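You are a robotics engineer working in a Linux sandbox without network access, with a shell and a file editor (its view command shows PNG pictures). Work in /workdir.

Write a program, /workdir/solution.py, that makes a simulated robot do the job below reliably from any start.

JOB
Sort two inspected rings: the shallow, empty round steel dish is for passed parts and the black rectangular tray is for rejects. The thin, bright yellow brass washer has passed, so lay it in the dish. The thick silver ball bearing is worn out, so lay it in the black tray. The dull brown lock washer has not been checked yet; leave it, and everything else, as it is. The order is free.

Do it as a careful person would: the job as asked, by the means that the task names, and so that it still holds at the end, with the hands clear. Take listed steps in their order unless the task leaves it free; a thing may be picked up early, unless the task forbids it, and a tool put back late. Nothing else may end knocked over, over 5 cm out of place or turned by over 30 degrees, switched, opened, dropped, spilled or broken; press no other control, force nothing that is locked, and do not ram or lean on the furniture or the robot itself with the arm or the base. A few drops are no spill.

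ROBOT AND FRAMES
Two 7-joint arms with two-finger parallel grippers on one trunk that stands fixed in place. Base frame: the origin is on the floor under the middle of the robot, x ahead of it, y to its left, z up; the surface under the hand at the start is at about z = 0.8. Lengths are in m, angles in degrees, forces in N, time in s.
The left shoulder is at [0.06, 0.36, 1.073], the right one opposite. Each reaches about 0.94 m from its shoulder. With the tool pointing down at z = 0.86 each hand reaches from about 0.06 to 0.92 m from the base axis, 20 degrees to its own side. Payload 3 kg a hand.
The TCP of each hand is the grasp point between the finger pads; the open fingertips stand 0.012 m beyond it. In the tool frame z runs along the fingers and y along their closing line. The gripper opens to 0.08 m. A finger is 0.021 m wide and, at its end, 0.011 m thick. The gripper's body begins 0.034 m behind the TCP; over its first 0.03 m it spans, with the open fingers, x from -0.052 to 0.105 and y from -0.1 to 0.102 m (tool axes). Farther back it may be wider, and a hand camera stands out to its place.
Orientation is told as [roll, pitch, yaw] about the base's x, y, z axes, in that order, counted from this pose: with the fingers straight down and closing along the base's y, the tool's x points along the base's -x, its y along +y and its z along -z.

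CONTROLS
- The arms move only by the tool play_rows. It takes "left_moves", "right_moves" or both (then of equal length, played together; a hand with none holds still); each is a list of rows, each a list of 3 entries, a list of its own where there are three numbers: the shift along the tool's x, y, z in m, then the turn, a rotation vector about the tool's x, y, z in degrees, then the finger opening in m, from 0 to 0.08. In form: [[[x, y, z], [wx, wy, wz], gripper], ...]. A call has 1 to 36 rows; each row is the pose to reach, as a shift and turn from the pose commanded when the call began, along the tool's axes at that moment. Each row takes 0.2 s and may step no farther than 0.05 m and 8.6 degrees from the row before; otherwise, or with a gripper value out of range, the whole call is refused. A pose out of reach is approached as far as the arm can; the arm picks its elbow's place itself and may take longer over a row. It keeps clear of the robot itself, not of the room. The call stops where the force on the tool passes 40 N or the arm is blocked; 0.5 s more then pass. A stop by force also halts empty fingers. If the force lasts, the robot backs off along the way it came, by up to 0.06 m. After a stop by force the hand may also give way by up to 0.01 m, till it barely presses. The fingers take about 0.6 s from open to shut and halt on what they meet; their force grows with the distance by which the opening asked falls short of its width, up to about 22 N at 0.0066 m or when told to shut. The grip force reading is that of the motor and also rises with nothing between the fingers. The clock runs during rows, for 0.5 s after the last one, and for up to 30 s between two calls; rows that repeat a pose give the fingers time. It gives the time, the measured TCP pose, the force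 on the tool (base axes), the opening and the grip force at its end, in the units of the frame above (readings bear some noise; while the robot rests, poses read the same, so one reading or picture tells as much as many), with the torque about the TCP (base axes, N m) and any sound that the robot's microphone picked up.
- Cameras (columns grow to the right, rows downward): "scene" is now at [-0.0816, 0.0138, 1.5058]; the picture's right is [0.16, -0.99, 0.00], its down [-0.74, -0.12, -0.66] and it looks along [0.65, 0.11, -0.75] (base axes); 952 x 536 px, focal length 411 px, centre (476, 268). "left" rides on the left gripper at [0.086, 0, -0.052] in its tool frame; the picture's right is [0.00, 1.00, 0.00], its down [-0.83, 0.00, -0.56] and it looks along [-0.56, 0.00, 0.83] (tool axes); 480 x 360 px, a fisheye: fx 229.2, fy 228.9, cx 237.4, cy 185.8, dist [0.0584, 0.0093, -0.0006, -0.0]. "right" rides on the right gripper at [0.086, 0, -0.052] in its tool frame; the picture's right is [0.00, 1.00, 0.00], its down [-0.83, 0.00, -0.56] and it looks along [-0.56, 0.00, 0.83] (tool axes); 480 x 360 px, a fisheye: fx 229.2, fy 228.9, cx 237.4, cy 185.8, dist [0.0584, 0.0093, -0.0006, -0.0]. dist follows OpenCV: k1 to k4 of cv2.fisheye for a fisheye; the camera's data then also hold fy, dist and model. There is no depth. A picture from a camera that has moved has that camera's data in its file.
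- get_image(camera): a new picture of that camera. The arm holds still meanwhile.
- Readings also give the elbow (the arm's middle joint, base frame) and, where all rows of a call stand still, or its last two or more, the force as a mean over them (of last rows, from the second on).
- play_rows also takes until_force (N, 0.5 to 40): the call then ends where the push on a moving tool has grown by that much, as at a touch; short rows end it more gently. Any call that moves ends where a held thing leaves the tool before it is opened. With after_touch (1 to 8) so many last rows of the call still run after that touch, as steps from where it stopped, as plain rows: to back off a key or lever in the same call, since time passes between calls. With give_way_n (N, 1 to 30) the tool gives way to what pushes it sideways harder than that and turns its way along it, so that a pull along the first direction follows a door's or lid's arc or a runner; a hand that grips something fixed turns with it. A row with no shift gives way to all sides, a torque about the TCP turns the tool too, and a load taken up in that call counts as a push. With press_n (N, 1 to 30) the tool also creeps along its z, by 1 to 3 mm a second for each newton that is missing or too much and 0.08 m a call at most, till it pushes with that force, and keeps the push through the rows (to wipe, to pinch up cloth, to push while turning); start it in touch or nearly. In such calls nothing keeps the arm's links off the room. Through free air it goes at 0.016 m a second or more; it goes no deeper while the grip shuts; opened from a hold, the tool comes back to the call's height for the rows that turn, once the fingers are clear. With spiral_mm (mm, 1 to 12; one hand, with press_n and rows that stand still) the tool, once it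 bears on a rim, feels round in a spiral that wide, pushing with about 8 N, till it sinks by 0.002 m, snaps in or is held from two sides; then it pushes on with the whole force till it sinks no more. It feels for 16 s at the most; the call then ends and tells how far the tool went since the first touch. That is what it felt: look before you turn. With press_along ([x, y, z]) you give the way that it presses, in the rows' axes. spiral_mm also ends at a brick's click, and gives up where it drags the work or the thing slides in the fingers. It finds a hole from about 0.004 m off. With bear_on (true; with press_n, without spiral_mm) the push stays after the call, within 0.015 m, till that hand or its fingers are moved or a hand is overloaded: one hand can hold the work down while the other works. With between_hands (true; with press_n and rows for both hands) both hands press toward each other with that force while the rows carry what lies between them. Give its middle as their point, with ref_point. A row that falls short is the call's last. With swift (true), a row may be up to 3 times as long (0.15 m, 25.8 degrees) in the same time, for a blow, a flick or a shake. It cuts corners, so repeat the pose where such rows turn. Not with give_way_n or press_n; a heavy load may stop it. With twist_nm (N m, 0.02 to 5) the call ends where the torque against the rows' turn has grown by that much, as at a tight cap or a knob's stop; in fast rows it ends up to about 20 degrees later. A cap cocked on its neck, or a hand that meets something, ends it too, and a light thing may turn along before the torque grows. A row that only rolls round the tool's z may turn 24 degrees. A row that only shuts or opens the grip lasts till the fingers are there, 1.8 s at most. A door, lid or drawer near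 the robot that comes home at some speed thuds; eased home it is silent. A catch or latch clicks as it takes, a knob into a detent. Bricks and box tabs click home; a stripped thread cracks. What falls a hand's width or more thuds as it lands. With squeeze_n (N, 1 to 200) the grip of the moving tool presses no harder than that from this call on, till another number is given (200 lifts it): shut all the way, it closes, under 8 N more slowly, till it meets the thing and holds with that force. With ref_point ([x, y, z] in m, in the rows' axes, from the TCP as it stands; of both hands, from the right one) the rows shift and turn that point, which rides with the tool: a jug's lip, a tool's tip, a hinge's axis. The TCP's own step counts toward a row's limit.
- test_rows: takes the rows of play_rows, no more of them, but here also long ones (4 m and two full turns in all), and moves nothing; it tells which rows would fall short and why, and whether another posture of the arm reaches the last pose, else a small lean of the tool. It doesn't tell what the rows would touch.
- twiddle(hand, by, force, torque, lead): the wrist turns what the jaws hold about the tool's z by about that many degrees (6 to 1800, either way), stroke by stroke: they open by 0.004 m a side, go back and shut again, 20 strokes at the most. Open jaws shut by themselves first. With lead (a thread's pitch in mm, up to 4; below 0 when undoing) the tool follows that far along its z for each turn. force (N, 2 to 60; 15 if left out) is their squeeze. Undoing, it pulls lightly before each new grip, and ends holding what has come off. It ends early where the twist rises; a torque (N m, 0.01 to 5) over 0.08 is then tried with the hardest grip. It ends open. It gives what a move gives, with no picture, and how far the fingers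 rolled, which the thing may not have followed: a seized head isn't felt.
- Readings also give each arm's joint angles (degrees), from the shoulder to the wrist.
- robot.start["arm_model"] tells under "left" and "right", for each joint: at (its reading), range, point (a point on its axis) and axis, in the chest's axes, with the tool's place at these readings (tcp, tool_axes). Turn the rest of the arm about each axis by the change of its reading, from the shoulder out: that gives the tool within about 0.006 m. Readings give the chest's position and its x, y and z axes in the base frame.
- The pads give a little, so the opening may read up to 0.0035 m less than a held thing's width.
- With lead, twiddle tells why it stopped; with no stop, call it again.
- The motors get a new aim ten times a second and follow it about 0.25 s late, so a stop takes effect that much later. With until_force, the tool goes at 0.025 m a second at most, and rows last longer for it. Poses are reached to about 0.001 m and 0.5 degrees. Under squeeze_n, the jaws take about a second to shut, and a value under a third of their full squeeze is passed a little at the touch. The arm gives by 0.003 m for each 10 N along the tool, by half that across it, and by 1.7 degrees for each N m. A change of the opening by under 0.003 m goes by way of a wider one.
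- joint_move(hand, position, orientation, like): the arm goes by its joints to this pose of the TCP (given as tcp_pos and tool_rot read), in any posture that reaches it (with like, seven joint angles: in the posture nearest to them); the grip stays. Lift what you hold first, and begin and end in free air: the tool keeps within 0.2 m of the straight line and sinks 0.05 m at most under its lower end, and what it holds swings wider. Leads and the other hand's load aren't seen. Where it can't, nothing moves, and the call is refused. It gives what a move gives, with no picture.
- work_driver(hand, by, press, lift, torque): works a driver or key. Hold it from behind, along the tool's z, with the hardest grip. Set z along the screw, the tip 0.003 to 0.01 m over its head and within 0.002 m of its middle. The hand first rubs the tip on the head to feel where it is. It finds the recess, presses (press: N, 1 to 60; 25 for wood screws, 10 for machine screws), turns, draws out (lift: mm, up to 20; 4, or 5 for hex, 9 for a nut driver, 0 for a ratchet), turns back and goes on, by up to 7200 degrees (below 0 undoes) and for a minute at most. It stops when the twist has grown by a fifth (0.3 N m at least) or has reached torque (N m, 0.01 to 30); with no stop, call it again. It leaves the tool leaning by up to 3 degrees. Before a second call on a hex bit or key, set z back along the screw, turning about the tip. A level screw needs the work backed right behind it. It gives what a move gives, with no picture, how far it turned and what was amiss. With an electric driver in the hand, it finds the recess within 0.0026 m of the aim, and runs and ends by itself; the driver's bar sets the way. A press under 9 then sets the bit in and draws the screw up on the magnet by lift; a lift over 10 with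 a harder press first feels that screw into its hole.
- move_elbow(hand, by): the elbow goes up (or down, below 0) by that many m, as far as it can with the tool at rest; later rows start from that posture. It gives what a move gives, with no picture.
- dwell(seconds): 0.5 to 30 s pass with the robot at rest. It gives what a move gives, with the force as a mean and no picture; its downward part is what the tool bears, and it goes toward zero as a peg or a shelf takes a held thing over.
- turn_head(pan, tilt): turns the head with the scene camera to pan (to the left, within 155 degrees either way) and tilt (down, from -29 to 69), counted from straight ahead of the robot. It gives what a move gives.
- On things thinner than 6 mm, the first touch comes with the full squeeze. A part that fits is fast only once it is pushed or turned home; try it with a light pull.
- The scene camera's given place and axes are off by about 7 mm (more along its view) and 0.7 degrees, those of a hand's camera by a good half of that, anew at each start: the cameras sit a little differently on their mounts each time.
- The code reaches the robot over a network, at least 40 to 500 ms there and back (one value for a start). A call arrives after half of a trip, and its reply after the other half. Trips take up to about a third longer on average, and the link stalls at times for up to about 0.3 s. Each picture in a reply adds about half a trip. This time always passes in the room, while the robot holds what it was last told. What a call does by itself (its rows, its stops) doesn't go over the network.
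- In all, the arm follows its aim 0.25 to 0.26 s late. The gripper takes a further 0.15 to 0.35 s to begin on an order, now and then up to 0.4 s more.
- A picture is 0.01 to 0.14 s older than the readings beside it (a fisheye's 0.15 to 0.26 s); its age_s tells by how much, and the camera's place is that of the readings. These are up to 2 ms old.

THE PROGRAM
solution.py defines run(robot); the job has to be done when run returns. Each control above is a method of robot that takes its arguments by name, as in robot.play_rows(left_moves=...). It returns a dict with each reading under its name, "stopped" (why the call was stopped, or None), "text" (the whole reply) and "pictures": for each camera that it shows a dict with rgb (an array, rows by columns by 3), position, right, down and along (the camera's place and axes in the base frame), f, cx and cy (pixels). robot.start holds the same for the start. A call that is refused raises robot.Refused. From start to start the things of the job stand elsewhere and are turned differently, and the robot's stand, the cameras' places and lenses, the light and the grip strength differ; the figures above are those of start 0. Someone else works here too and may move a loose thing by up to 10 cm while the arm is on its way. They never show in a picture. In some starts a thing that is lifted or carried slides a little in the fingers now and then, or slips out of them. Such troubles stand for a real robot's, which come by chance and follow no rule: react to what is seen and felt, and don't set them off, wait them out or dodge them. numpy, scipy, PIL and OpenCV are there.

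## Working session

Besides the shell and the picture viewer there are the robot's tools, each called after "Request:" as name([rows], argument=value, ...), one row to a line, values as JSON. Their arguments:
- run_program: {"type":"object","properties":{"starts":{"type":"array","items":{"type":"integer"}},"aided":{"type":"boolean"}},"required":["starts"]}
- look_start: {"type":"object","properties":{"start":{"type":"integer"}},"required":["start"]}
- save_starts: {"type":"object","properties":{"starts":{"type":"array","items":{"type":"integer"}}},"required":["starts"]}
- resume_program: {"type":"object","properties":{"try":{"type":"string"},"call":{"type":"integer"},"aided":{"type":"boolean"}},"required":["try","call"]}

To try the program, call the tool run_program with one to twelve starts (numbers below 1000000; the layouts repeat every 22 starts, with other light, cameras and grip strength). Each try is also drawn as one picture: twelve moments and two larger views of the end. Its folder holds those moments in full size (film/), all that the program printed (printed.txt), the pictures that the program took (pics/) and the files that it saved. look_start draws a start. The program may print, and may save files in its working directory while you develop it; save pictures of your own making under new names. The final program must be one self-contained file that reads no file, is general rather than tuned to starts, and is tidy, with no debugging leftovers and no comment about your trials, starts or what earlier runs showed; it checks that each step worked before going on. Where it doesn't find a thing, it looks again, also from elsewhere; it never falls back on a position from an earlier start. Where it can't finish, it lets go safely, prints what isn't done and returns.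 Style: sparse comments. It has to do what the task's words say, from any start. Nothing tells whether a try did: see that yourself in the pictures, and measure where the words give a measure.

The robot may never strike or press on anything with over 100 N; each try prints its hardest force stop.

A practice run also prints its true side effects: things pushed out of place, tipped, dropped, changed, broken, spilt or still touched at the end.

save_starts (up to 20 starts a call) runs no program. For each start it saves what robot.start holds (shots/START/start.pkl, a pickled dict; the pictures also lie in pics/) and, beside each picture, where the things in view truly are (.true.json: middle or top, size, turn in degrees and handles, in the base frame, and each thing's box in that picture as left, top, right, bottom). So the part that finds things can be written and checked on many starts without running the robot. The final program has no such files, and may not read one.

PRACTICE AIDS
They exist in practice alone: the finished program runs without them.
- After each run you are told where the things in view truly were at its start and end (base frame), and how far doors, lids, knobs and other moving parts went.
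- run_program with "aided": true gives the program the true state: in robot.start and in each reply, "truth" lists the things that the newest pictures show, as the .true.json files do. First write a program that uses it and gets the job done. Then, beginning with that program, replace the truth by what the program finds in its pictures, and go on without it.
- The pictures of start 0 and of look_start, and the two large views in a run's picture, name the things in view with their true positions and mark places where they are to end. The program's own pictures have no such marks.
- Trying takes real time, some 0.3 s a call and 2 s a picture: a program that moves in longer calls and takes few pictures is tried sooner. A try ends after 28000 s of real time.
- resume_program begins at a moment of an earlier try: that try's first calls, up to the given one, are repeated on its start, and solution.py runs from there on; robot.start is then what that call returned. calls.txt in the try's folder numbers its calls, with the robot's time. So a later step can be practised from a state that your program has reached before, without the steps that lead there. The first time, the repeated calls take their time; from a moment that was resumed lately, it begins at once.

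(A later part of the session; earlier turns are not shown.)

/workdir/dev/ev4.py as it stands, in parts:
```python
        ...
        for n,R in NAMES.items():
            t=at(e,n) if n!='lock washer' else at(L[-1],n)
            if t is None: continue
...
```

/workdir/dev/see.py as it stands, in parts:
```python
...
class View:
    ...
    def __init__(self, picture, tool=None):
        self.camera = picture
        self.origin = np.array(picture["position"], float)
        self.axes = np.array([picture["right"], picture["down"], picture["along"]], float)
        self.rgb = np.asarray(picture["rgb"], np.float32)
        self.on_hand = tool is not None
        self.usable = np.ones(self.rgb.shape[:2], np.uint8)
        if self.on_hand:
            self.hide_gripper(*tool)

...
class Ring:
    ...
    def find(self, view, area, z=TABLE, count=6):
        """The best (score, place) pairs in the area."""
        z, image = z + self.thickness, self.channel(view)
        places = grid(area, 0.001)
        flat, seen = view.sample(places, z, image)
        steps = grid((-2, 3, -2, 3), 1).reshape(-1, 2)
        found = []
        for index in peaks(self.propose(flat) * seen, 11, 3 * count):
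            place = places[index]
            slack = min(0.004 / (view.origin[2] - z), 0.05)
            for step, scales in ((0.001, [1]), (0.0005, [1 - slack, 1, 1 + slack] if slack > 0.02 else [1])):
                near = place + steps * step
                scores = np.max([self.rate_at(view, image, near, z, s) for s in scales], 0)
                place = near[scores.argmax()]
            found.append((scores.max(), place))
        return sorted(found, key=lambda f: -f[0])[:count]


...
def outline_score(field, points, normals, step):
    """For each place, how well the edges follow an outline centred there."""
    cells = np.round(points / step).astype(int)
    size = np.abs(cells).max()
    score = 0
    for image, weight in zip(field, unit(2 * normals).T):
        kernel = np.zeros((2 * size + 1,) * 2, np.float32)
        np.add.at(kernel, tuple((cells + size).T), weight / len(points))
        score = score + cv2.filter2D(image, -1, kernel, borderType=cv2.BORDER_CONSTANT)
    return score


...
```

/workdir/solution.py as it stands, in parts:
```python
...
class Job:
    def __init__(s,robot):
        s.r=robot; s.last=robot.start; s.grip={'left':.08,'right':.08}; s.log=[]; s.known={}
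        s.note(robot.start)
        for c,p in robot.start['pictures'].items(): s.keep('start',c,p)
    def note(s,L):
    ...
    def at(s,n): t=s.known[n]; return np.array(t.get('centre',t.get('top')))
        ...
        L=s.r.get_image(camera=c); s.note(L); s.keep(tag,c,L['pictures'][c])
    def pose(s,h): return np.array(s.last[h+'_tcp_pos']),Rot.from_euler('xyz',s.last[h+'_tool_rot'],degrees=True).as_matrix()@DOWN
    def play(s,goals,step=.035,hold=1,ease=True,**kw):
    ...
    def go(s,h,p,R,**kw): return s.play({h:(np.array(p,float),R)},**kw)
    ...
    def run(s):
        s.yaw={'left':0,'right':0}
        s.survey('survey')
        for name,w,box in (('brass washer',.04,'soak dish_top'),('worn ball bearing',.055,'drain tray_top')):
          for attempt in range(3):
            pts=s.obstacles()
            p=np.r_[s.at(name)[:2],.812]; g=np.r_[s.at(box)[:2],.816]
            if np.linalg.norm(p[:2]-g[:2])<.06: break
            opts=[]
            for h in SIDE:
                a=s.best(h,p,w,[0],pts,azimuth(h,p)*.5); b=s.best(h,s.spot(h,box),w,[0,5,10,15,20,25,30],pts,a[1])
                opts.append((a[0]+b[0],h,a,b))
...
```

```bash
cd /workdir/dev; cat > main.py <<'E'
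"""Lays the brass washer in the steel dish and the ball bearing in the black tray.

A pose is [x, y, z, yaw, lean_x, lean_y]: the lean tells, in degrees, where the fingers point off the vertical.
"""
from collections import namedtuple
from itertools import product

import cv2
import numpy as np
from scipy import ndimage
from scipy.spatial import cKDTree
from scipy.spatial.transform import Rotation

TABLE = 0.8
FLOOR = TABLE + 0.004
BENCH = (0.14, 1.04, -0.62, 0.62)
DISH_RIM, DISH_RADIUS, DISH_FLOOR_RADIUS = TABLE + 0.036, 0.075, 0.068
TRAY_RIM, TRAY_HALF, TRAY_LIP, TRAY_CORNER = TABLE + 0.05, np.array([0.183, 0.134]), 0.013, 0.035
BASIN_RIM, BASIN_RADIUS = TABLE + 0.09, 0.121
CARTON_TOP = TABLE + 0.22

CLOSE, CARRY, HOVER, HIGH = TABLE + 0.042, TABLE + 0.09, TABLE + 0.12, TABLE + 0.29
TIP, PAD = 0.012, 0.0105
STRETCH = (0.25, 0.703)
DOWN = np.diag([-1.0, 1.0, -1.0])
HAND_BOXES = np.array([
    [[-0.026, -0.103, -0.15], [0.026, 0.103, -0.034]],
    [[0.0, -0.02, -0.1], [0.108, 0.02, -0.045]],
    [[-0.055, -0.02, -0.1], [0.0, 0.02, -0.045]],
    [[-0.05, -0.05, -0.3], [0.05, 0.05, -0.1]],
])

# Stops of the left hand as (x, y, yaw); the right hand mirrors them.
SURVEYS = (
    ((0.6, 0.17, 0), (0.34, 0.17, 0)),
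    ((0.7, 0.2, 0), (0.5, 0.2, -30), (0.42, 0.4, 0)),
    ((0.62, 0.42, 0), (0.52, 0.15, 0), (0.36, 0.25, -35)),
)
PARK = (0.3, 0.6, 30)
ATTEMPTS = 14

Sighting = namedtuple("Sighting", "place level view")


class Setback(Exception):
    """A step did not work out."""


def unit(degrees):
    a = np.radians(degrees)
    return np.stack([np.cos(a), np.sin(a)], -1)


def distance(a, b):
    return np.linalg.norm(np.asarray(a)[..., :2] - np.asarray(b)[..., :2], axis=-1)


def raised(xy, z):
    xy = np.asarray(xy, float)[..., :2]
    return np.concatenate([xy, np.full(xy.shape[:-1] + (1,), z)], -1)


def around(xy, half):
    return xy[0] - half, xy[0] + half, xy[1] - half, xy[1] + half


def widened(area, margin):
    return area[0] - margin, area[1] + margin, area[2] - margin, area[3] + margin


def grid(area, step):
    x, y = np.arange(area[0], area[1], step), np.arange(area[2], area[3], step)
    return np.stack(np.meshgrid(x, y, indexing="ij"), -1)


def blur(image, sigma):
    return cv2.GaussianBlur(image, (0, 0), sigma)


def log_grey(rgb):
    return np.log(np.maximum(rgb.mean(-1), 0) + 15)


# ---------------------------------------------------------------- pictures


class View:
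    """A picture that can be sampled at places of the base frame."""

    def __init__(self, picture, arm=None):
        self.camera, self.arm = picture, arm
        self.axes = np.array([picture["right"], picture["down"], picture["along"]], float)
        self.rgb = np.asarray(picture["rgb"], np.float32)
        self.usable = np.ones(self.rgb.shape[:2], np.uint8)
        if arm is not None:
            self.pose = arm.pose.copy()
            self.hide_gripper(arm.width)

    @property
    def origin(self):
        given = np.array(self.camera["position"], float)
        return given if self.arm is None else given + self.arm.mount @ self.axes

    def hide_gripper(self, width):
        rows, cols = np.indices(self.usable.shape)
        self.usable[np.hypot(cols - self.camera["cx"], rows - self.camera["cy"]) > 1.12 * self.camera["f"]] = 0
        finger = [(-0.003, 0.015), (0.014, 0.015), (0.031, -0.024), (0.031, -0.034), (0.008, -0.034), (-0.003, -0.01)]
        shapes = [[(x, side * (width / 2 + y), z) for x in (-0.013, 0.013) for y, z in finger] for side in (-1, 1)]
        shapes += [[(0.025, y + dy, z) for dy in (0, 0.02) for z in (-0.029, -0.07)] for y in np.arange(-0.11, 0.1, 0.02)]
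        for shape in shapes:
            corners = np.stack(self.project(self.pose[:3] + np.array(shape) @ tool_axes(self.pose).T), -1)
            cv2.fillConvexPoly(self.usable, cv2.convexHull(corners.astype(np.int32)), 0)

    def project(self, points):
        c = self.camera
        x, y, z = np.moveaxis((points - self.origin) @ self.axes.T, -1, 0)
        if c.get("dist") is None:
            scale = 1 / np.maximum(z, 1e-3)
        else:
            r = np.hypot(x, y) + 1e-9
            angle = np.arctan2(r, z)
            scale = angle * np.polyval([*c["dist"][::-1], 1], angle ** 2) / r
        u, v = c["cx"] + c["f"] * x * scale, c["cy"] + c.get("fy", c["f"]) * y * scale
        return u.astype(np.float32), v.astype(np.float32)

    def sample(self, places, z, image=None):
        """Picture values at a 2-d array of places on the level z, and which of them are in sight."""
        u, v = self.project(raised(places, z))
        values = cv2.remap(self.rgb if image is None else image, u, v, cv2.INTER_CUBIC, borderMode=cv2.BORDER_REPLICATE)
        return values, cv2.remap(self.usable, u, v, cv2.INTER_NEAREST) > 0

    def pixel(self, places):
        """How large a pixel is on the bench."""
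        ray = raised(places, TABLE) - self.origin
        length = np.linalg.norm(ray, axis=-1)
        return length / self.camera["f"] * np.sqrt(length / np.abs(ray[..., 2]))

    def slopes(self, places, z):
        rgb, seen = self.sample(places, z)
        gx, gy = np.gradient(blur(log_grey(rgb), 0.7))
        return gx + 1j * gy, ndimage.binary_erosion(seen, np.ones((3, 3)), border_value=1)


# ---------------------------------------------------------------- rings

RADII = np.arange(0, 0.02, 0.0005)
SPOKES = unit(np.arange(0, 360, 15))


def band(radius, inner, outer, soft):
    return (np.tanh((radius - inner) / soft) - np.tanh((radius - outer) / soft)) / 2


def kernel_radii(size):
    return np.hypot(*(np.indices((2 * size + 1,) * 2) - size)) * 0.001


def ring_contrast(image, ring, outside):
    a, b = (band(kernel_radii(18), *limits, 0.0007) for limits in (ring, outside))
    return cv2.filter2D(image, -1, (a / a.sum() - b / b.sum()).astype(np.float32))


def likeness(spokes, model, noise):
    """Mean correlation of the spokes' profiles with a model profile."""
    model = model - model.mean()
    p = spokes - spokes.mean(-1, keepdims=True)
    return ((p * model).mean(-1) / model.std() / np.sqrt((p * p).mean(-1) + noise ** 2)).mean(-1)


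class Ring:
    """Finds a ring of known size: a filter proposes places, and spokes round each of them rate it."""

    def rate_at(self, view, image, places, z, scale):
        points = places[:, None, None] + SPOKES[:, None] * RADII[:, None] * scale
        values, seen = view.sample(points.reshape(-1, len(RADII), 2), z, image)
        values, seen = values.reshape(points.shape[:3]), seen.reshape(points.shape[:3])
        in_sight = seen[..., RADII <= self.radius].all(-1).mean(-1) > 0.7
        return self.rate(values, max(view.pixel(places[0]) * 0.8, 0.0008)) * in_sight

    def find(self, view, area, level=TABLE, count=5):
        """The best (score, place) pairs in the area."""
        z, image = level + self.thickness, self.channel(view.rgb)
        places = grid(widened(area, 0.018), 0.001)
        flat, seen = view.sample(places, z, image)
        inner = np.s_[18:-18, 18:-18]
        proposal, places = (self.propose(flat) * seen)[inner], places[inner]
        peaks = (proposal == ndimage.maximum_filter(proposal, 11)) & (proposal > 0)
        steps = grid((-2, 3, -2, 3), 1).reshape(-1, 2)
        slack = min(0.004 / (view.origin[2] - z), 0.05)
        found = []
        for place in places[peaks][np.argsort(-proposal[peaks])[:3 * count]]:
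            for step, scales in ((0.001, [1]), (0.0004, [1 - slack, 1, 1 + slack] if slack > 0.02 else [1])):
                near = place + steps * step
                scores = np.max([self.rate_at(view, image, near, z, s) for s in scales], 0)
                place = near[scores.argmax()]
            found.append((scores.max(), place))
        return sorted(found, key=lambda f: -f[0])[:count]


class BrassWasher(Ring):
    name, radius, thickness, sure = "brass washer", 0.0095, 0.002, 0.42

    def channel(self, rgb):
        r, g, b = np.moveaxis(rgb, -1, 0)
        return np.minimum(2 * g - r - b, r - b) / (np.maximum(r, g) * 0.5 + 70)

    def propose(self, image):
        return ring_contrast(image, (0.005, 0.0095), (0.012, 0.017))

    def rate(self, yellow, soft):
        ring = yellow[..., (RADII > 0.0055) & (RADII < 0.009)].mean(-1)
        outside = yellow[..., (RADII > 0.012) & (RADII < 0.016)].mean(-1)
        contrast = np.clip(np.percentile(ring - outside, 25, axis=-1), 0, None)
        return likeness(yellow, band(RADII, 0.005, 0.0095, soft), 0.015) * np.tanh(contrast / 0.15)


class Bearing(Ring):
    name, radius, thickness, sure = "ball bearing", 0.016, 0.009, 0.45

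    def channel(self, rgb):
        return log_grey(rgb)

    def profile(self, r, soft):
        return band(r, 0.0075, 0.016, soft) + band(r, 0.0075, 0.0098, soft) + band(r, 0.014, 0.016, soft)

    def propose(self, image):
        r = kernel_radii(16)
        weight = (r < 0.0155) / (r + 0.003)
        weight /= weight.sum()
        model = self.profile(r, 0.0012)
        model -= (model * weight).sum()
        mean, square, match = (cv2.filter2D(a, -1, k.astype(np.float32))
                               for a, k in ((image, weight), (image * image, weight), (image, model * weight)))
        return match / np.sqrt(np.maximum(square - mean * mean, 0) + 0.08 ** 2)

    def rate(self, grey, soft):
        model = self.profile(RADII, soft)
        parts = ((RADII >= a) & (RADII < b) for a, b in ((0, 0.0155), (0.008, 0.0156), (0.0115, 0.0195)))
        hole, seal, edge = (likeness(grey[..., part], model[part], 0.04) for part in parts)
        return np.clip(hole, 0, None) * (seal + np.maximum(edge, 0.5 * seal)) / 2


class LockWasher(Ring):
    name, radius, thickness, sure = "lock washer", 0.011, 0.002, 0.72

    def channel(self, rgb):
        r, _, b = np.moveaxis(rgb, -1, 0)
        return (r - b) / (r * 0.5 + 70)

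    def propose(self, image):
        return ring_contrast(image, (0.007, 0.011), (0.013, 0.017))

    def rate(self, brown, soft):
        return likeness(brown, band(RADII, 0.0075, 0.011, soft), 0.015)


WASHER, BEARING, LOCK_WASHER = BrassWasher(), Bearing(), LockWasher()


# ---------------------------------------------------------------- vessels and obstacles


def edge_field(views, places, z):
    """Edge directions on the level z as doubled angles, averaged over the views that see each place."""
    total = count = 0
    for view in views:
        slope, seen = view.slopes(places, z)
        total = total + slope ** 2 / (np.abs(slope) ** 2 + 0.04 ** 2) * seen
        count = count + seen
    field = total / np.maximum(count, 1)
    return blur(field.real.astype(np.float32), 0.8), blur(field.imag.astype(np.float32), 0.8)


def outline_score(field, points, normals, step):
    """For each place, how well the edges follow an outline centred there."""
    cells = np.round(points / step).astype(int)
    size = np.abs(cells).max()
    score = 0
    for image, weight in zip(field, unit(2 * normals).T):
        kernel = np.zeros((2 * size + 1,) * 2, np.float32)
        np.add.at(kernel, tuple((cells + size).T), weight / len(points))
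        score = score + cv2.filter2D(image, -1, kernel, borderType=cv2.BORDER_CONSTANT)
    return score


def best_place(score, places, pad):
    score, places = score[pad:-pad, pad:-pad], places[pad:-pad, pad:-pad]
    best = np.unravel_index(score.argmax(), score.shape)
    return score[best], places[best]


def circle(radius, step=2.0):
    angles = np.arange(0, 360, step)
    return unit(angles) * radius, angles


def find_round(views, area, circles):
    """Best (score, middle) for a vessel made of level circles (radius, z, weight)."""
    step = 0.002
    pad = int(circles[0][0] / step) + 2
    places = grid(widened(area, pad * step), step)
    score = sum(w * outline_score(edge_field(views, places, z), *circle(r), step) for r, z, w in circles)
    return best_place(score, places, pad)


def walls(points, z, margin):
    """Obstacle points as rows of x, y, z and the clearance that they ask for."""
    return raised(points, z) @ np.eye(3, 4) + [0, 0, 0, margin]


class Dish:
    name, sure = "steel dish", 0.22

    def __init__(self, middle):
        self.middle = middle

    @classmethod
    def find(cls, views, area, like=None):
        score, middle = find_round(views, area, [(DISH_RADIUS, DISH_RIM - 0.001, 0.7), (DISH_FLOOR_RADIUS, FLOOR, 0.3)])
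        return score, cls(middle)

    def depth(self, places):
        """How far inside the rim the places lie."""
        return DISH_RADIUS - distance(places, self.middle)

    def obstacles(self):
        profile = ((DISH_RADIUS, DISH_RIM), (DISH_RADIUS - 0.002, TABLE + 0.024), (DISH_FLOOR_RADIUS + 0.002, TABLE + 0.01))
        return np.vstack([walls(self.middle + circle(r, 5)[0], z, 0.006) for r, z in profile])

    def spots(self, arm):
        nearer = -unit(arm.bearing_to(self.middle))
        return [(900 * shift, self.middle + nearer * shift) for shift in (0, 0.012, 0.024, 0.034)]


class Tray:
    name, sure = "black tray", 0.3

    def __init__(self, middle, yaw, contents=np.zeros((0, 2))):
        self.middle, self.yaw, self.contents = middle, yaw, contents
        self.axes = unit(np.array([yaw, yaw + 90]))

    @staticmethod
    def outline(yaw, inset):
        along = np.linspace(-1, 1, 50)
        points, normals = [], []
        for normal, (across, length) in zip(yaw + np.arange(0, 360, 90), (TRAY_HALF, TRAY_HALF[::-1]) * 2):
            out, side, arc = unit(normal), unit(normal + 90), normal + np.arange(0, 90, 10)
            points += [out * (across - inset) + side * (length - TRAY_CORNER) * along[:, None],
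                       out * (across - TRAY_CORNER) + side * (length - TRAY_CORNER) + unit(arc) * (TRAY_CORNER - inset)]
            normals += [np.full(len(along), normal), arc]
        return np.vstack(points), np.concatenate(normals)

    @classmethod
    def find(cls, views, area, like=None):
        step, pad = 0.003, 75
        places = grid(widened(area, pad * step), step)
        field = edge_field(views, places, TRAY_RIM - 0.002)

        def fit(yaw):
            score = sum(outline_score(field, *cls.outline(yaw, inset), step) for inset in (0, TRAY_LIP)) / 2
            return *best_place(score, places, pad), yaw

        turn = 90 if like is None else 4 if area[1] - area[0] < 0.1 else 32
        coarse = max(map(fit, (0 if like is None else like.yaw) + np.arange(-turn, turn + 1, 4)), key=lambda f: f[0])
        score, middle, yaw = max(map(fit, coarse[2] + np.arange(-2, 3)), key=lambda f: f[0])
        return score, cls(middle, yaw) if like is None else cls(middle, yaw, like.contents)

    def depth(self, places):
        return (TRAY_HALF - np.abs((np.asarray(places)[..., :2] - self.middle) @ self.axes.T)).min(-1) - 0.01

    def obstacles(self):
        profile = ((0, TRAY_RIM), (0.007, TRAY_RIM), (0.014, TRAY_RIM), (0.015, TABLE + 0.03), (0.019, TABLE + 0.01))
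        return np.vstack([walls(self.middle + self.outline(self.yaw, inset)[0], z, 0.008) for inset, z in profile])

    def note_contents(self, views):
        points = find_clutter(views, around(self.middle, 0.22), FLOOR + 0.004)
        self.contents = (points[self.depth(points) > 0.02] - self.middle) @ self.axes.T

    def clutter(self):
        return self.middle + self.contents @ self.axes

    def spots(self, arm):
        places = self.middle + grid((-0.105, 0.106, -0.06, 0.061), 0.015).reshape(-1, 2) @ self.axes
        costs = 1500 * np.clip(0.045 - room_at(places, self.clutter()), 0, None) + 150 * distance(places, self.middle)
        return list(zip(costs, places))


def room_at(places, points):
    return cKDTree(points).query(places)[0] if len(points) else np.ones(len(places))


def find_clutter(views, area, z):
    """Places with edges in every near view of them; glints move with the view and drop out."""
    places = grid(area, 0.002)
    weakest = np.full(places.shape[:2], np.inf)
    for view in views:
        slope, seen = view.slopes(places, z)
        seen &= view.pixel(places) < 0.0028
        weakest[seen] = np.minimum(weakest, ndimage.maximum_filter(np.abs(slope), 5))[seen]
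    return places[ndimage.binary_erosion((weakest > 0.06) & np.isfinite(weakest), np.ones((3, 3)))]


def find_carton(views):
    """Obstacle points round the space that stands on the bench and looks like cardboard from all views."""
    places = grid((0.3, 1.2, -0.8, 0.8), 0.01)
    masks = []
    for view in views:
        r, g, b = np.moveaxis(blur(view.rgb, 1), -1, 0)
        orange = ((r - b > 0.4 * r + 5) & (g - b > 0.15 * r) & (r - g > 0.08 * r)).astype(np.uint8)
        masks.append(cv2.morphologyEx(orange, cv2.MORPH_CLOSE, np.ones((9, 9), np.uint8)).astype(np.float32))
    levels = []
    for z in TABLE + np.arange(0.015, 0.12, 0.02):
        samples = [view.sample(places, z, mask) for view, mask in zip(views, masks)]
        hits = sum((value > 0.5) & seen for value, seen in samples)
        misses = sum((value <= 0.5) & seen for value, seen in samples)
        levels.append((hits >= 2) & (hits >= 3 * misses))
    footprint = ndimage.binary_opening(np.mean(levels, 0) > 0.8, np.ones((3, 3)))
    footprint = ndimage.binary_closing(footprint, np.ones((5, 5)))
    sides = places[footprint & ~ndimage.binary_erosion(footprint)]
    top = walls(places[::2, ::2][footprint[::2, ::2]], CARTON_TOP, 0.02)
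    return np.vstack([top] + [walls(sides, z, 0.02) for z in np.linspace(TABLE + 0.03, CARTON_TOP, 7)])


def find_basin(views):
    score, middle = find_round(views, (0.5, 1.25, -0.6, 0.6), [(BASIN_RADIUS - lip, BASIN_RIM, 0.5) for lip in (0, 0.01)])
    if score < 0.28:
        return np.zeros((0, 4))
    profile = ((BASIN_RADIUS, BASIN_RIM), (BASIN_RADIUS - 0.01, TABLE + 0.05), (BASIN_RADIUS - 0.04, BASIN_RIM + 0.025))
    return np.vstack([walls(middle + circle(r, 6)[0], z, 0.015) for r, z in profile])


# ---------------------------------------------------------------- arms


def lean_of(pose):
    return Rotation.from_rotvec([pose[5], -pose[4], 0], degrees=True).as_matrix()


def tool_axes(pose):
    c, s = unit(pose[3])
    return lean_of(pose) @ np.array([[c, -s, 0], [s, c, 0], [0, 0, 1]]) @ DOWN


def at_height(pose, z):
    return np.r_[pose[:2], z, pose[3:]]


def touching(spot, level, yaw, lean, pinch=0.0):
    """The pose whose fingertips touch the level, with their point at tool x = pinch over the spot."""
    pose = np.r_[0, 0, 0, yaw, lean]
    axes = tool_axes(pose)
    pose[:2] = spot - (axes @ [pinch, 0, TIP])[:2]
    pose[2] = level - TIP * axes[2, 2] + PAD * abs(axes[2, 0]) + 0.025 * abs(axes[2, 1])
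    return pose


def finger_boxes(opening):
    half = opening / 2
    boxes = [([-PAD, half, -0.01], [PAD, half + 0.011, TIP]), ([-PAD, half, -0.034], [PAD, half + 0.027, -0.008])]
    return np.array([np.sort(np.array(box) * [1, side, 1], 0) for box in boxes for side in (-1, 1)])


def box_distance(points, low, high):
    """Signed distance of points from a box."""
    over = np.maximum(low - points, points - high)
    return np.linalg.norm(np.maximum(over, 0), axis=-1) + np.minimum(over.max(-1), 0)


class Arm:
    def __init__(self, name, start):
        self.name, self.side = name, 1 if name == "left" else -1
        shoulder = np.array(start["arm_model"][name]["point"][0])
        self.shoulder = np.array(start["chest position"]) + shoulder @ np.array(start["chest axes"])
        self.mount = np.zeros(3)
        self.pose = np.zeros(6)
        self.held = None
        self.read(start)
        self.opening = min(self.width, 0.08)

    def read(self, reply, yaw_near=None):
        axes = Rotation.from_euler("xyz", reply[self.name + "_tool_rot"], degrees=True).as_matrix() @ DOWN
        off = np.linalg.norm(axes[:2, 2])
        lean = axes[:2, 2] / max(off, 1e-9) * np.degrees(np.arctan2(off, -axes[2, 2]))
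        pose = np.r_[reply[self.name + "_tcp_pos"], 0, lean]
        twist = lean_of(pose).T @ axes @ DOWN
        near = self.pose[3] if yaw_near is None else yaw_near
        pose[3] = near + (np.degrees(np.arctan2(twist[1, 0], twist[0, 0])) - near + 180) % 360 - 180
        self.pose, self.width = pose, reply[self.name + "_width"]

    def stop(self, x, y, yaw):
        return np.array([x, self.side * y, HIGH, self.side * yaw, 0, 0])

    def bearing_to(self, place):
        dx, dy = place[:2] - self.shoulder[:2]
        return np.degrees(np.arctan2(dy, dx))

    def headings(self, place):
        """(cost, yaw) for the yaws that the wrist allows at a place."""
        return [(0.12 * abs(turn - 15), self.bearing_to(place) - self.side * turn) for turn in range(-90, 181, 15)]

    def wrist(self, pose, axes):
        back = pose[:3] - 0.207 * axes[:, 2]
        out = back - self.shoulder
        out -= axes[:, 2] * (out @ axes[:, 2])
        return back - 0.088 * out / np.linalg.norm(out)

    def intrusion(self, pose, opening, obstacles, fingers=True):
        """How far the hand and wrist cut into the obstacles' margins; infinite where the pose is out of reach."""
        axes = tool_axes(pose)
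        wrist = self.wrist(pose, axes)
        if not STRETCH[0] < np.linalg.norm(wrist - self.shoulder) < STRETCH[1]:
            return np.inf
        lowest = pose[2] + (HAND_BOXES * axes[2]).min(1).sum(1).min()
        if lowest < TABLE + 0.015:
            return np.inf
        near = obstacles[distance(obstacles, pose) < 0.33]
        if not len(near):
            return 0.0
        local = (near[:, :3] - pose[:3]) @ axes
        boxes = np.concatenate([HAND_BOXES, finger_boxes(opening)])
        gaps = [box_distance(local, *box) for box in boxes]
        back = np.r_[-unit(self.bearing_to(wrist)), 0.25]
        gaps += [np.linalg.norm(near[:, :3] - wrist - along * back, axis=1) - 0.08 for along in (0, 0.08)]
        return max(0.0, (near[:, 3] - np.min(gaps, 0)).max())

    def calibrate(self, sightings, ring):
        """Corrects the camera's place on the hand so that all sightings of a resting ring agree; gives its place."""
        rows, values = [np.c_[np.zeros((3, 2)), 0.15 * np.eye(3)]], [np.zeros(3)]
        for place, level, view, mount in sightings:
            ray = raised(place, level + ring.thickness) - view.origin
            effect = view.axes.T[:2] - np.outer(ray[:2] / ray[2], view.axes.T[2])
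            rows.append(np.c_[np.eye(2), -effect])
            values.append(place + effect @ (self.mount - mount))
        solution = np.linalg.lstsq(np.vstack(rows), np.concatenate(values), rcond=None)[0]
        self.mount = self.mount + solution[2:]
        return solution[:2]


def row_fractions(count):
    """Progress along a move, row by row, with a soft start and a soft stop."""
    speed = np.r_[0.3, 0.7, np.ones(count - 1), 0.7, 0.35, 0.1]
    return np.r_[np.cumsum(speed) / speed.sum(), 1]


# ---------------------------------------------------------------- the job


class Job:
    def __init__(self, robot):
        self.robot = robot
        self.arms = [Arm(name, robot.start) for name in ("left", "right")]
        self.vessels = {WASHER: None, BEARING: None}
        self.furniture = np.zeros((0, 4))
        self.views = []
        self.surveys = 0
        self.places = {}
        self.failed = []
        self.active = None

    # ---- moving

    def play(self, paths, **options):
        moves = {}
        for arm, poses in paths.items():
            axes = tool_axes(arm.pose)
            moves[arm.name + "_moves"] = [
                [(axes.T @ (pose[:3] - arm.pose[:3])).tolist(),
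                 Rotation.from_matrix(axes.T @ tool_axes(pose)).as_rotvec(degrees=True).tolist(), float(arm.opening)]
                for pose in poses]
        try:
            reply = self.robot.play_rows(**moves, **options)
        except self.robot.Refused as refusal:
            raise Setback(f"a move was refused: {refusal}")
        for arm in self.arms:
            arm.read(reply, (arm.pose[3] + paths[arm][-1][3]) / 2 if arm in paths else None)
        for arm in self.arms:
            if arm.held and arm.width < 1.2 * arm.held.radius:
                ring, arm.held = arm.held, None
                self.places[ring] = arm.pose[:2]
                raise Setback(f"the {ring.name} slipped out of the fingers")
        return reply["stopped"] or ""

    def move(self, goals, step=0.035):
        """Moves the arms in straight lines."""
        stalls = 0
        while stalls < 2:
            ways = {arm: goal - arm.pose for arm, goal in goals.items()}
            count = max(max(np.linalg.norm(w[:3]) / step, (abs(w[3]) + np.linalg.norm(w[4:])) / 7) for w in ways.values())
            share = min(1.0, 22 / max(count, 1))
            fractions = share * row_fractions(max(1, int(np.ceil(count * share))))
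            aims = {arm: arm.pose + np.outer(fractions, way) for arm, way in ways.items()}
            stopped = self.play(aims)
            if "force" in stopped or "blocked" in stopped:
                raise Setback("the arm met something on its way")
            errors = np.abs([aims[arm][-1] - arm.pose for arm in goals])
            if errors[:, :3].max() > 0.006 or errors[:, 3:].max() > 3:
                stalls += 1
            elif share == 1:
                return
        raise Setback("the arm fell short of a pose")

    def lower(self, arm, z, step, force):
        """Goes straight down to z, and tells whether it touched something on the way."""
        while arm.pose[2] > z + 0.001:
            heights = np.maximum(arm.pose[2] - step * np.arange(1, 37), z)
            heights = heights[:np.argmin(heights) + 1]
            if self.play({arm: [at_height(arm.pose, h) for h in heights]}, until_force=force):
                return True
            if arm.pose[2] > heights[-1] + 0.004:
                raise Setback("the arm fell short of a pose")
            if heights[-1] <= z:
                break
        return False

    def set_fingers(self, arm, opening):
        arm.opening = opening
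        self.play({arm: [arm.pose] * 4})

    def rise(self, arm, z):
        if arm.pose[2] < z - 0.005:
            self.move({arm: at_height(arm.pose, z)}, 0.02)

    def obstacles(self):
        return np.vstack([self.furniture] + [v.obstacles() for v in self.vessels.values() if v])

    def travel(self, arm, goal):
        """Goes to a pose above the rims by the first route that is clear."""
        self.rise(arm, CARRY if goal[2] < HOVER or arm.held else HOVER)
        start, obstacles = arm.pose, self.obstacles()
        way = goal - start
        aside = np.r_[-way[1], way[0], 0, 0, 0, 0] / max(distance(start, goal), 1e-6)

        def above(pose):
            reach = distance(pose, arm.shoulder)
            return np.r_[pose[:2] - unit(arm.bearing_to(pose)) * max(reach - 0.72, 0), HIGH, pose[3:]]

        routes = [[goal]] + [[start + way / 2 + aside * shift, goal] for shift in (0.07, -0.07, 0.15, -0.15)]
        routes += [[above(start), goal], [above(goal), goal], [above(start), above(goal), goal]]

        def intrusion(route):
            poses = [a + (b - a) * f for a, b in zip([start] + route, route) for f in np.linspace(0.1, 1, 10)]
            return round(max(arm.intrusion(pose, arm.width, obstacles, 0.01) for pose in poses), 3)

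        route = next((r for r in routes if intrusion(r) == 0), None) or min(routes[::-1], key=intrusion)
        for pose in route:
            self.move({arm: pose}, 0.022 if arm.held else 0.035)

    def use(self, arm):
        """Makes room for this arm by parking the other; parks both if there is none."""
        if self.active not in (None, arm):
            self.travel(self.active, self.active.stop(*PARK))
        self.active = arm

    def choose(self, arm, options, opening, small=(), clutter=(), limit=0.012):
        """The cheapest (cost, pose) among the options, counting tight clearances and earlier failures."""
        obstacles = np.vstack([self.obstacles(), *small])
        best = (np.inf, None)
        for cost, pose in sorted(options, key=lambda option: option[0]):
            if cost >= best[0]:
                break
            cost += 60 * sum(a is arm and np.linalg.norm(p[:3] - pose[:3]) < 0.03 and abs(p[3] - pose[3]) < 25
                             for a, p in self.failed)
            if len(clutter):
                local = (clutter - pose[:2]) @ unit(pose[3] + np.array([0, 90])).T
                half = np.array([PAD, opening / 2 + 0.011])
                cost += 3000 * np.clip(0.008 - box_distance(local, -half, half).min(), 0, 0.014)
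            if cost < best[0]:
                intrusion = arm.intrusion(pose, opening, obstacles)
                if intrusion <= limit and cost + 25000 * intrusion < best[0]:
                    best = (cost + 25000 * intrusion, pose)
        return best

    # ---- looking

    def look(self, arm):
        return View(self.robot.get_image(camera=arm.name)["pictures"][arm.name], arm)

    def survey(self):
        """Looks the bench over with all cameras, each time from other places."""
        self.use(None)
        self.move({arm: at_height(arm.pose, max(arm.pose[2], HIGH)) for arm in self.arms})
        views = []
        for arm in self.arms:
            arm.opening = 0.08
        for stop in SURVEYS[self.surveys % len(SURVEYS)]:
            self.move({arm: arm.stop(*stop) for arm in self.arms})
            views += [self.look(arm) for arm in self.arms]
        self.move({arm: arm.stop(*PARK) for arm in self.arms})
        self.surveys += 1
        self.robot.turn_head(pan=0, tilt=45)
        self.views = views + [View(self.robot.get_image(camera="scene")["pictures"]["scene"])]
        self.furniture = np.vstack([find_carton(self.views), find_basin(views)])
        for ring, kind in ((WASHER, Dish), (BEARING, Tray)):
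            score, vessel = kind.find(views, BENCH)
            if score > kind.sure:
                self.vessels[ring] = vessel
                if kind is Tray:
                    vessel.note_contents(views)

    def level(self, place):
        return FLOOR if any(v and v.depth(place) > 0 for v in self.vessels.values()) else TABLE

    def leads(self, ring):
        """Places where the last survey suggests the ring, the likeliest first."""
        leads = []
        for view in self.views:
            for score, place in ring.find(view, BENCH):
                weight = max(score - 0.2, 0) * (1 if view.arm else 0.5)
                same = [lead for lead in leads if distance(lead[1], place) < (0.015 if view.arm else 0.035)]
                if same:
                    max(same, key=lambda lead: lead[0])[0] += weight
                elif weight > 0:
                    leads.append([weight, place])
        tray = self.vessels[BEARING]
        for lead in leads:
            if ring is BEARING and tray.depth(lead[1]) > 0:
                lead[0] *= 0.1  # from afar, other parts in the tray look like a bearing
        return [place for _, place in sorted(leads, key=lambda lead: -lead[0])]

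    def sight(self, ring, view, place, half=0.15, sure=None):
        """The ring in a close view, within half of the place, or None."""
        found = [f for f in ring.find(view, around(place, half), self.level(place), 3) if view.pixel(f[1]) < 0.002]
        if not found or found[0][0] < (sure or ring.sure):
            return None
        level = self.level(found[0][1])
        again = ring.find(view, around(found[0][1], 0.012), level, 1) if level != self.level(place) else found
        return Sighting((again or found)[0][1], level, view, view.arm.mount)

    def viewpoint(self, arm, place, unlike=()):
        """Cheapest (cost, pose) to look down on a place, turned well away from the given views."""
        out, options = unit(arm.bearing_to(place)), []
        for (cost, yaw), tilt, back in product(arm.headings(place), (0, 12, 24), (0, 0.04, 0.08, 0.12, -0.06)):
            if all(view.arm is not arm or abs(view.pose[3] - yaw) > 50 for view in unlike):
                options.append((cost + tilt + 600 * abs(back), np.r_[place - out * back, HOVER, yaw, out * tilt]))
        return self.choose(arm, options, 0.08, limit=0.003)

    def inspect(self, ring, arm, place, tries=3, unlike=()):
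        """Looks closely for the ring round a place, from several sides if need be, since glare can hide it."""
        views = list(unlike)
        for _ in range(tries):
            pose = self.viewpoint(arm, place, views)[1]
            if pose is None:
                break
            self.use(arm)
            arm.opening = 0.08
            self.travel(arm, pose)
            views.append(self.look(arm))
            sighting = self.sight(ring, views[-1], place)
            if sighting:
                self.places[ring] = sighting.place
                return sighting
        return None

    def locate(self, ring):
        """A close sighting of the ring: where it was last, else where a survey suggests it."""
        if ring in self.places:
            sighting = self.inspect(ring, self.arm_for(ring, self.places[ring]), self.places[ring])
            if sighting:
                return sighting
            del self.places[ring]
            self.survey()
        visited = []
        for turn in range(len(SURVEYS)):
            if turn:
                self.survey()
            for place in [p for p in self.leads(ring) if all(distance(p, v) > 0.05 for v in visited)][:3]:
                visited.append(place)
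                sighting = self.inspect(ring, self.arm_for(ring, place), place, 2)
                if sighting:
                    return sighting
        return None

    def recheck(self, ring, views):
        """Refits the ring's vessel in close views, and tells whether it has been moved."""
        old = self.vessels[ring]
        here, refined = old.find(views, around(old.middle, 0.012), old)
        there, moved = old.find(views, around(old.middle, 0.13), old)
        if there > max(1.5 * here, 0.6 * old.sure):
            self.vessels[ring] = moved
            return True
        if here > old.sure:
            self.vessels[ring] = refined
        return False

    # ---- planning

    def grasp(self, ring, arm, place, small=(), clutter=()):
        """Cheapest (cost, pose) to pinch the ring; it leans or grips off centre only for reach or room."""
        level, options = self.level(place), []
        tilts = (0, 5, -5, 10, -10, 15, -15) if ring is WASHER else (0, 8, -8, 16, -16, 24, -24)
        for (cost, yaw), tilt in product(arm.headings(place), tilts):
            if tilt:
                # A leaning finger touches down with one corner, so the ring has to be near that corner.
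                from_corner = np.clip(0.25 * ring.thickness / np.sin(np.radians(abs(tilt))), 0.003, PAD)
                pinches = [(abs(tilt) * (8 if ring is WASHER else 3), np.sign(tilt) * (PAD - from_corner))]
            else:
                pinches = [(1e6 * x * x, x) for x in (0, 0.003, -0.003, 0.006, -0.006, 0.008, -0.008)]
            options += [(cost + extra, touching(place, level, yaw, tilt * unit(yaw), x)) for extra, x in pinches]
        return self.choose(arm, options, 2 * ring.radius + 0.016, small, clutter)

    def release(self, ring, arm, spots, level, yaw_now, clutter=()):
        """Cheapest (cost, pose) to lay the ring on one of the (cost, place) spots."""
        options = []
        spots = sorted(spots, key=lambda spot: spot[0] + 500 * max(distance(spot[1], arm.shoulder) - 0.78, 0))[:24]
        for extra, spot in spots:
            out = unit(arm.bearing_to(spot))
            tilts = (0, 5, 10, 15, 20, 25, 30, 35) if distance(spot, arm.shoulder) > 0.78 else (0,)
            options += [(extra + cost + 0.08 * abs(yaw - yaw_now) + tilt, touching(spot, level, yaw, tilt * out))
                        for (cost, yaw), tilt in product(arm.headings(spot), tilts)]
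        return self.choose(arm, options, 2 * ring.radius + 0.01, clutter=clutter, limit=0.005)

    def delivery(self, ring, arm, yaw_now, clutter=()):
        return self.release(ring, arm, self.vessels[ring].spots(arm), FLOOR, yaw_now, clutter)

    def handover(self, ring, arm):
        """A pose that lays the ring on free bench where the other arm can take it on."""
        places = grid((0.45, 0.62, -0.2, 0.2), 0.02).reshape(-1, 2)
        taken = np.vstack([self.obstacles()[:, :2], *(p for r, p in self.places.items() if r is not ring)])
        clutter = find_clutter(self.views[:-1], (0.4, 0.68, -0.26, 0.26), TABLE)
        costs = 800 * np.clip(0.12 - room_at(places, taken), 0, None) + 800 * np.clip(0.05 - room_at(places, clutter), 0, None)
        spots = [(cost + 100 * abs(place[1]), place) for cost, place in zip(costs, places) if self.level(place) == TABLE]
        return self.release(ring, arm, spots, TABLE, arm.pose[3], clutter)[1]

    def arm_for(self, ring, place):
        """The arm that takes the ring from this place to its vessel most easily, else one that reaches or sees it."""
        def cost(arm):
            staying = 15 * (arm is not self.active)
            if self.vessels[ring].depth(place) > 0:
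                return self.viewpoint(arm, place)[0] + 3 * staying
            taking, pose = self.grasp(ring, arm, place)
            if pose is None:
                return 2000 + self.viewpoint(arm, place)[0]
            return taking + min(self.delivery(ring, arm, pose[3])[0], 300) + staying
        return min(self.arms, key=cost)

    # ---- handling

    def neighbours(self, ring, place, views):
        """The other rings near a place as obstacles, and whatever else lies there as clutter."""
        small = []
        for other, view in product({WASHER, BEARING, LOCK_WASHER} - {ring}, views):
            for score, spot in other.find(view, around(place, 0.07), self.level(place), 2):
                if score > other.sure and distance(spot, place) > 0.8 * (ring.radius + other.radius):
                    small.append(walls(spot + circle(other.radius, 20)[0], self.level(place) + other.thickness, 0.006))
        clutter = find_clutter(views, around(place, 0.06), self.level(place))
        return small, clutter[distance(clutter, place) > ring.radius + ring.thickness + 0.004]

    def take(self, ring, first, doubted):
        """Pinches the sighted ring and lifts it."""
        arm = first.view.arm
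        second = self.inspect(ring, arm, first.place, 2, [first.view])
        if second and distance(second.place, first.place) > 0.018:
            raise Setback(f"the {ring.name} has been moved")
        sightings = [s for s in (first, second) if s]
        views = [s.view for s in sightings]
        place = arm.calibrate(sightings, ring)
        for owner, vessel in self.vessels.items():
            if vessel.depth(place) > -0.13:
                self.recheck(owner, views)
        pose = self.grasp(ring, arm, place, *self.neighbours(ring, place, views))[1]
        if pose is None:
            self.failed.append((arm, first.view.pose))
            raise Setback(f"there is no room to grip the {ring.name}")

        arm.opening = 2 * ring.radius + 0.016
        self.travel(arm, at_height(pose, CARRY))
        if self.lower(arm, max(CLOSE, pose[2] + 0.028), 0.004, 6):
            self.failed.append((arm, pose))
            raise Setback("something is in the hand's way")
        view = self.look(arm)
        last = self.sight(ring, view, place, 0.012, 0.7 * ring.sure)
        if last:
            corrected = arm.calibrate(sightings + [last], ring)
            pose[:2] += corrected - place
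        elif not any(distance(place, p) < 0.006 for p in doubted):
            doubted.append(place)
            elsewhere = self.sight(ring, view, place)
            self.places[ring] = elsewhere.place if elsewhere else place
            raise Setback(f"the {ring.name} is no longer seen under the hand")

        self.failed.append((arm, pose))
        self.move({arm: at_height(pose, arm.pose[2])})
        if self.lower(arm, pose[2] + 0.014, 0.003, 5):
            raise Setback("something is in the hand's way")
        self.move({arm: at_height(pose, pose[2] + 0.012)})
        if not self.lower(arm, pose[2] - 0.008, 0.0008, 3) or arm.pose[2] > pose[2] + 0.005:
            raise Setback("the fingertips did not come down beside the ring")
        self.set_fingers(arm, 0)
        if not -0.005 < arm.width - 2 * ring.radius < 0.0008:
            self.set_fingers(arm, min(max(arm.width, 2 * ring.radius) + 0.012, 0.08))
            raise Setback(f"the fingers did not close on the {ring.name}")
        self.failed.pop()
        arm.held = ring
        self.rise(arm, CARRY)
        return pose

    def lay(self, arm, pose):
        """Lowers the held ring till it touches, and lets go."""
        ring = arm.held
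        self.travel(arm, at_height(pose, CARRY))
        touched = self.lower(arm, pose[2] + 0.012, 0.003, 5) or self.lower(arm, pose[2] - 0.008, 0.0008, 3)
        if not touched or arm.pose[2] > pose[2] + ring.radius + 0.002:
            raise Setback(f"the {ring.name} did not come to rest where it should")
        arm.held = None
        self.places[ring] = arm.pose[:2]
        self.set_fingers(arm, 2 * ring.radius + 0.01)
        self.rise(arm, HOVER)

    def deliver(self, ring, arm):
        """Carries the held ring over its vessel, looks at that once more, and lays the ring in."""
        clutter = ()
        pose = self.delivery(ring, arm, arm.pose[3])[1]
        if pose is None:
            pose = self.handover(ring, arm)
        else:
            for _ in range(3):
                self.travel(arm, at_height(pose, CARRY))
                view = self.look(arm)
                moved = self.recheck(ring, [view])
                if ring is BEARING:
                    clutter = np.vstack([self.vessels[ring].clutter(), find_clutter([view], around(pose, 0.12), FLOOR + 0.004)])
                pose = self.delivery(ring, arm, arm.pose[3], clutter)[1]
                if pose is None or not moved:
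                    break
        if pose is None:
            raise Setback(f"there is no room to lay down the {ring.name}")
        try:
            self.lay(arm, pose)
        except Setback:
            if arm.held:
                self.failed.append((arm, pose))
            raise

    def at_home(self, ring, sighting):
        if self.vessels[ring].depth(sighting.place) > -0.13:
            self.recheck(ring, [sighting.view])
        return self.vessels[ring].depth(sighting.place) > ring.radius / 2

    def sort(self, ring):
        """Works on one ring until it is seen lying in its vessel."""
        doubted, origin = [], None
        for _ in range(ATTEMPTS):
            try:
                if not (self.active and self.active.held):
                    sighting = self.locate(ring)
                    if sighting is None:
                        return False
                    if self.at_home(ring, sighting):
                        return True
                    if self.arm_for(ring, sighting.place) is not self.active:
                        continue
                    origin = self.take(ring, sighting, doubted)
                self.deliver(ring, self.active)
            except Setback as setback:
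                print(f"Trying again: {setback}.")
        if self.active and self.active.held:
            self.put_back(self.active, origin)
        return False

    def put_back(self, arm, pose):
        try:
            self.lay(arm, pose)
        except Setback:
            if arm.held:
                self.lower(arm, TABLE, 0.002, 3)
                arm.held = None
                self.set_fingers(arm, min(arm.width + 0.012, 0.08))

    def still_home(self, ring):
        place = self.places[ring]
        scores = [f[0] for view in self.views[:-1] for f in ring.find(view, around(place, 0.012), FLOOR, 1)]
        return self.vessels[ring].depth(place) > 0 and max(scores, default=0) > ring.sure

    def work(self, left):
        """Sorts both rings, and keeps the list of those that are left up to date."""
        for _ in SURVEYS:
            self.survey()
            if all(self.vessels.values()):
                break
        else:
            raise Setback("the dish or the tray was not found")
        for _ in range(2):
            left[:] = [ring for ring in left if not self.sort(ring)]
        self.survey()
        for ring in (WASHER, BEARING):
            if ring not in left and not self.still_home(ring):
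                left.append(ring)
                if self.sort(ring):
                    left.remove(ring)


def run(robot):
    job, left = Job(robot), [WASHER, BEARING]
    try:
        job.work(left)
    except Setback as setback:
        print(f"Stopped: {setback}.")
    try:
        job.use(None)
    except Setback as setback:
        print(f"Could not park the arm: {setback}.")
    for ring in left:
        print(f"Not done: the {ring.name} is not in the {(Dish if ring is WASHER else Tray).name}.")
    if not left:
        print("Done: the brass washer lies in the steel dish and the ball bearing in the black tray.")
E
python3 - <<'E'
s=open('main.py').read()
s=s.replace('"place level view")','"place level view mount")')
s=s.replace("def intrusion(self, pose, opening, obstacles, fingers=True):","def intrusion(self, pose, opening, obstacles, slack=0.0):")
s=s.replace("if not STRETCH[0] < np.linalg.norm(wrist - self.shoulder) < STRETCH[1]:","if not STRETCH[0] - slack < np.linalg.norm(wrist - self.shoulder) < STRETCH[1] + slack:")
open('main.py','w').write(s)
E
cat > spy.py <<'E'


# ======================= dev only
import builtins, pickle, time, traceback
_f = open('out.txt', 'w')
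def log(*a): builtins.print(*a, file=_f, flush=True)
def print(*a): log('##', *a); builtins.print(*a)
np.set_printoptions(precision=4, suppress=True, linewidth=200)
class Spy:
    def __init__(s, r):
        s.r = r; s.start = r.start; s.Refused = r.Refused; s.known = {}; s.last = r.start; s.log = []; s.note(r.start); s.n = 0
    def note(s, L):
        for t in L.get('truth', []):
            c = t.get('centre', t.get('top')); n = t['name'] + ('_top' if 'top' in t else '')
            if any(k in n for k in ('bolt', 'race', 'chip')): continue
            if n in s.known:
                o = s.known[n].get('centre', s.known[n].get('top'))
                if np.linalg.norm(np.array(o) - c) > .003: log('      TRUE', n, o, '->', c, 'tilt', t.get('tilt'))
            s.known[n] = t
    def __getattr__(s, name):
        def call(**kw):
            L = getattr(s.r, name)(**kw); s.n += 1
            if 'clock' in L: s.last = L
            if name == 'play_rows':
                for h in ('left', 'right'):
                    if h + '_moves' in kw:
                        log('  %d t%.1f' % (s.n, L['clock']), h, len(kw[h + '_moves']), 'uf' if 'until_force' in kw else '', L[h + '_tcp_pos'], L[h + '_tool_rot'], 'w', L[h + '_width'], (L['stopped'] or '')[:95])
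                if 'sound' in L: log('  SOUND', L['sound'])
            s.note(L)
            if name == 'get_image':
                c = kw['camera']; p = dict(L['pictures'][c]); p['png'] = cv2.imencode('.png', p.pop('rgb'))[1].tobytes()
                log('  %d pic' % s.n, c, len(s.log))
                s.log.append(dict(tag=traceback.extract_stack()[-3].name, cam=c, pic=p, known=dict(s.known), truth=L.get('truth'), read={k: v for k, v in s.last.items() if k.startswith(('left_', 'right_', 'clock'))}))
            return L
        return call
def _trace(cls, name, show):
    f = getattr(cls, name)
    def g(*a, **k):
        t = time.process_time(); r = f(*a, **k); log('   >', name, show(a, r), '%.1fs' % (time.process_time() - t)); return r
    setattr(cls, name, g)
def _true(ring):
    t = SPY.known.get('brass washer' if ring is WASHER else 'worn ball bearing'); return np.array(t['centre'][:2]) if t else np.full(2, np.nan)
_trace(Job, 'sight', lambda a, r: (a[1].name, r and r.place, r and np.round(1e3 * (r.place - _true(a[1])), 1)))
_trace(Arm, 'calibrate', lambda a, r: (len(a[1]), 'CALERR', np.round(1e3 * (r - _true(a[2])), 1), np.round(1e3 * a[0].mount, 1)))
_trace(Job, 'grasp', lambda a, r: (a[2].name, round(r[0]), r[1]) if r[1] is not None else (a[2].name, None))
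_trace(Job, 'release', lambda a, r: (a[2].name, round(r[0]), r[1]) if r[1] is not None else (a[2].name, None))
_trace(Job, 'recheck', lambda a, r: (a[0].vessels[a[1]].name, a[0].vessels[a[1]].middle, r))
_trace(Job, 'leads', lambda a, r: r[:3])
_trace(Job, 'still_home', lambda a, r: r)
_trace(Job, 'neighbours', lambda a, r: ([x[:, :2].mean(0) for x in r[0]], len(r[1])))
_trace(Job, 'survey', lambda a, r: [v and v.middle for v in a[0].vessels.values()])
_run = run
def run(robot):
    global SPY
    SPY = Spy(robot)
    try: _run(SPY)
    finally: pickle.dump(SPY.log, open('log.pkl', 'wb'))
E
cat main.py spy.py > ../solution.py; python3 -m pyflakes main.py 2>/dev/null; python3 -c "import main"; wc -l main.py
```

```text
1005 main.py
```

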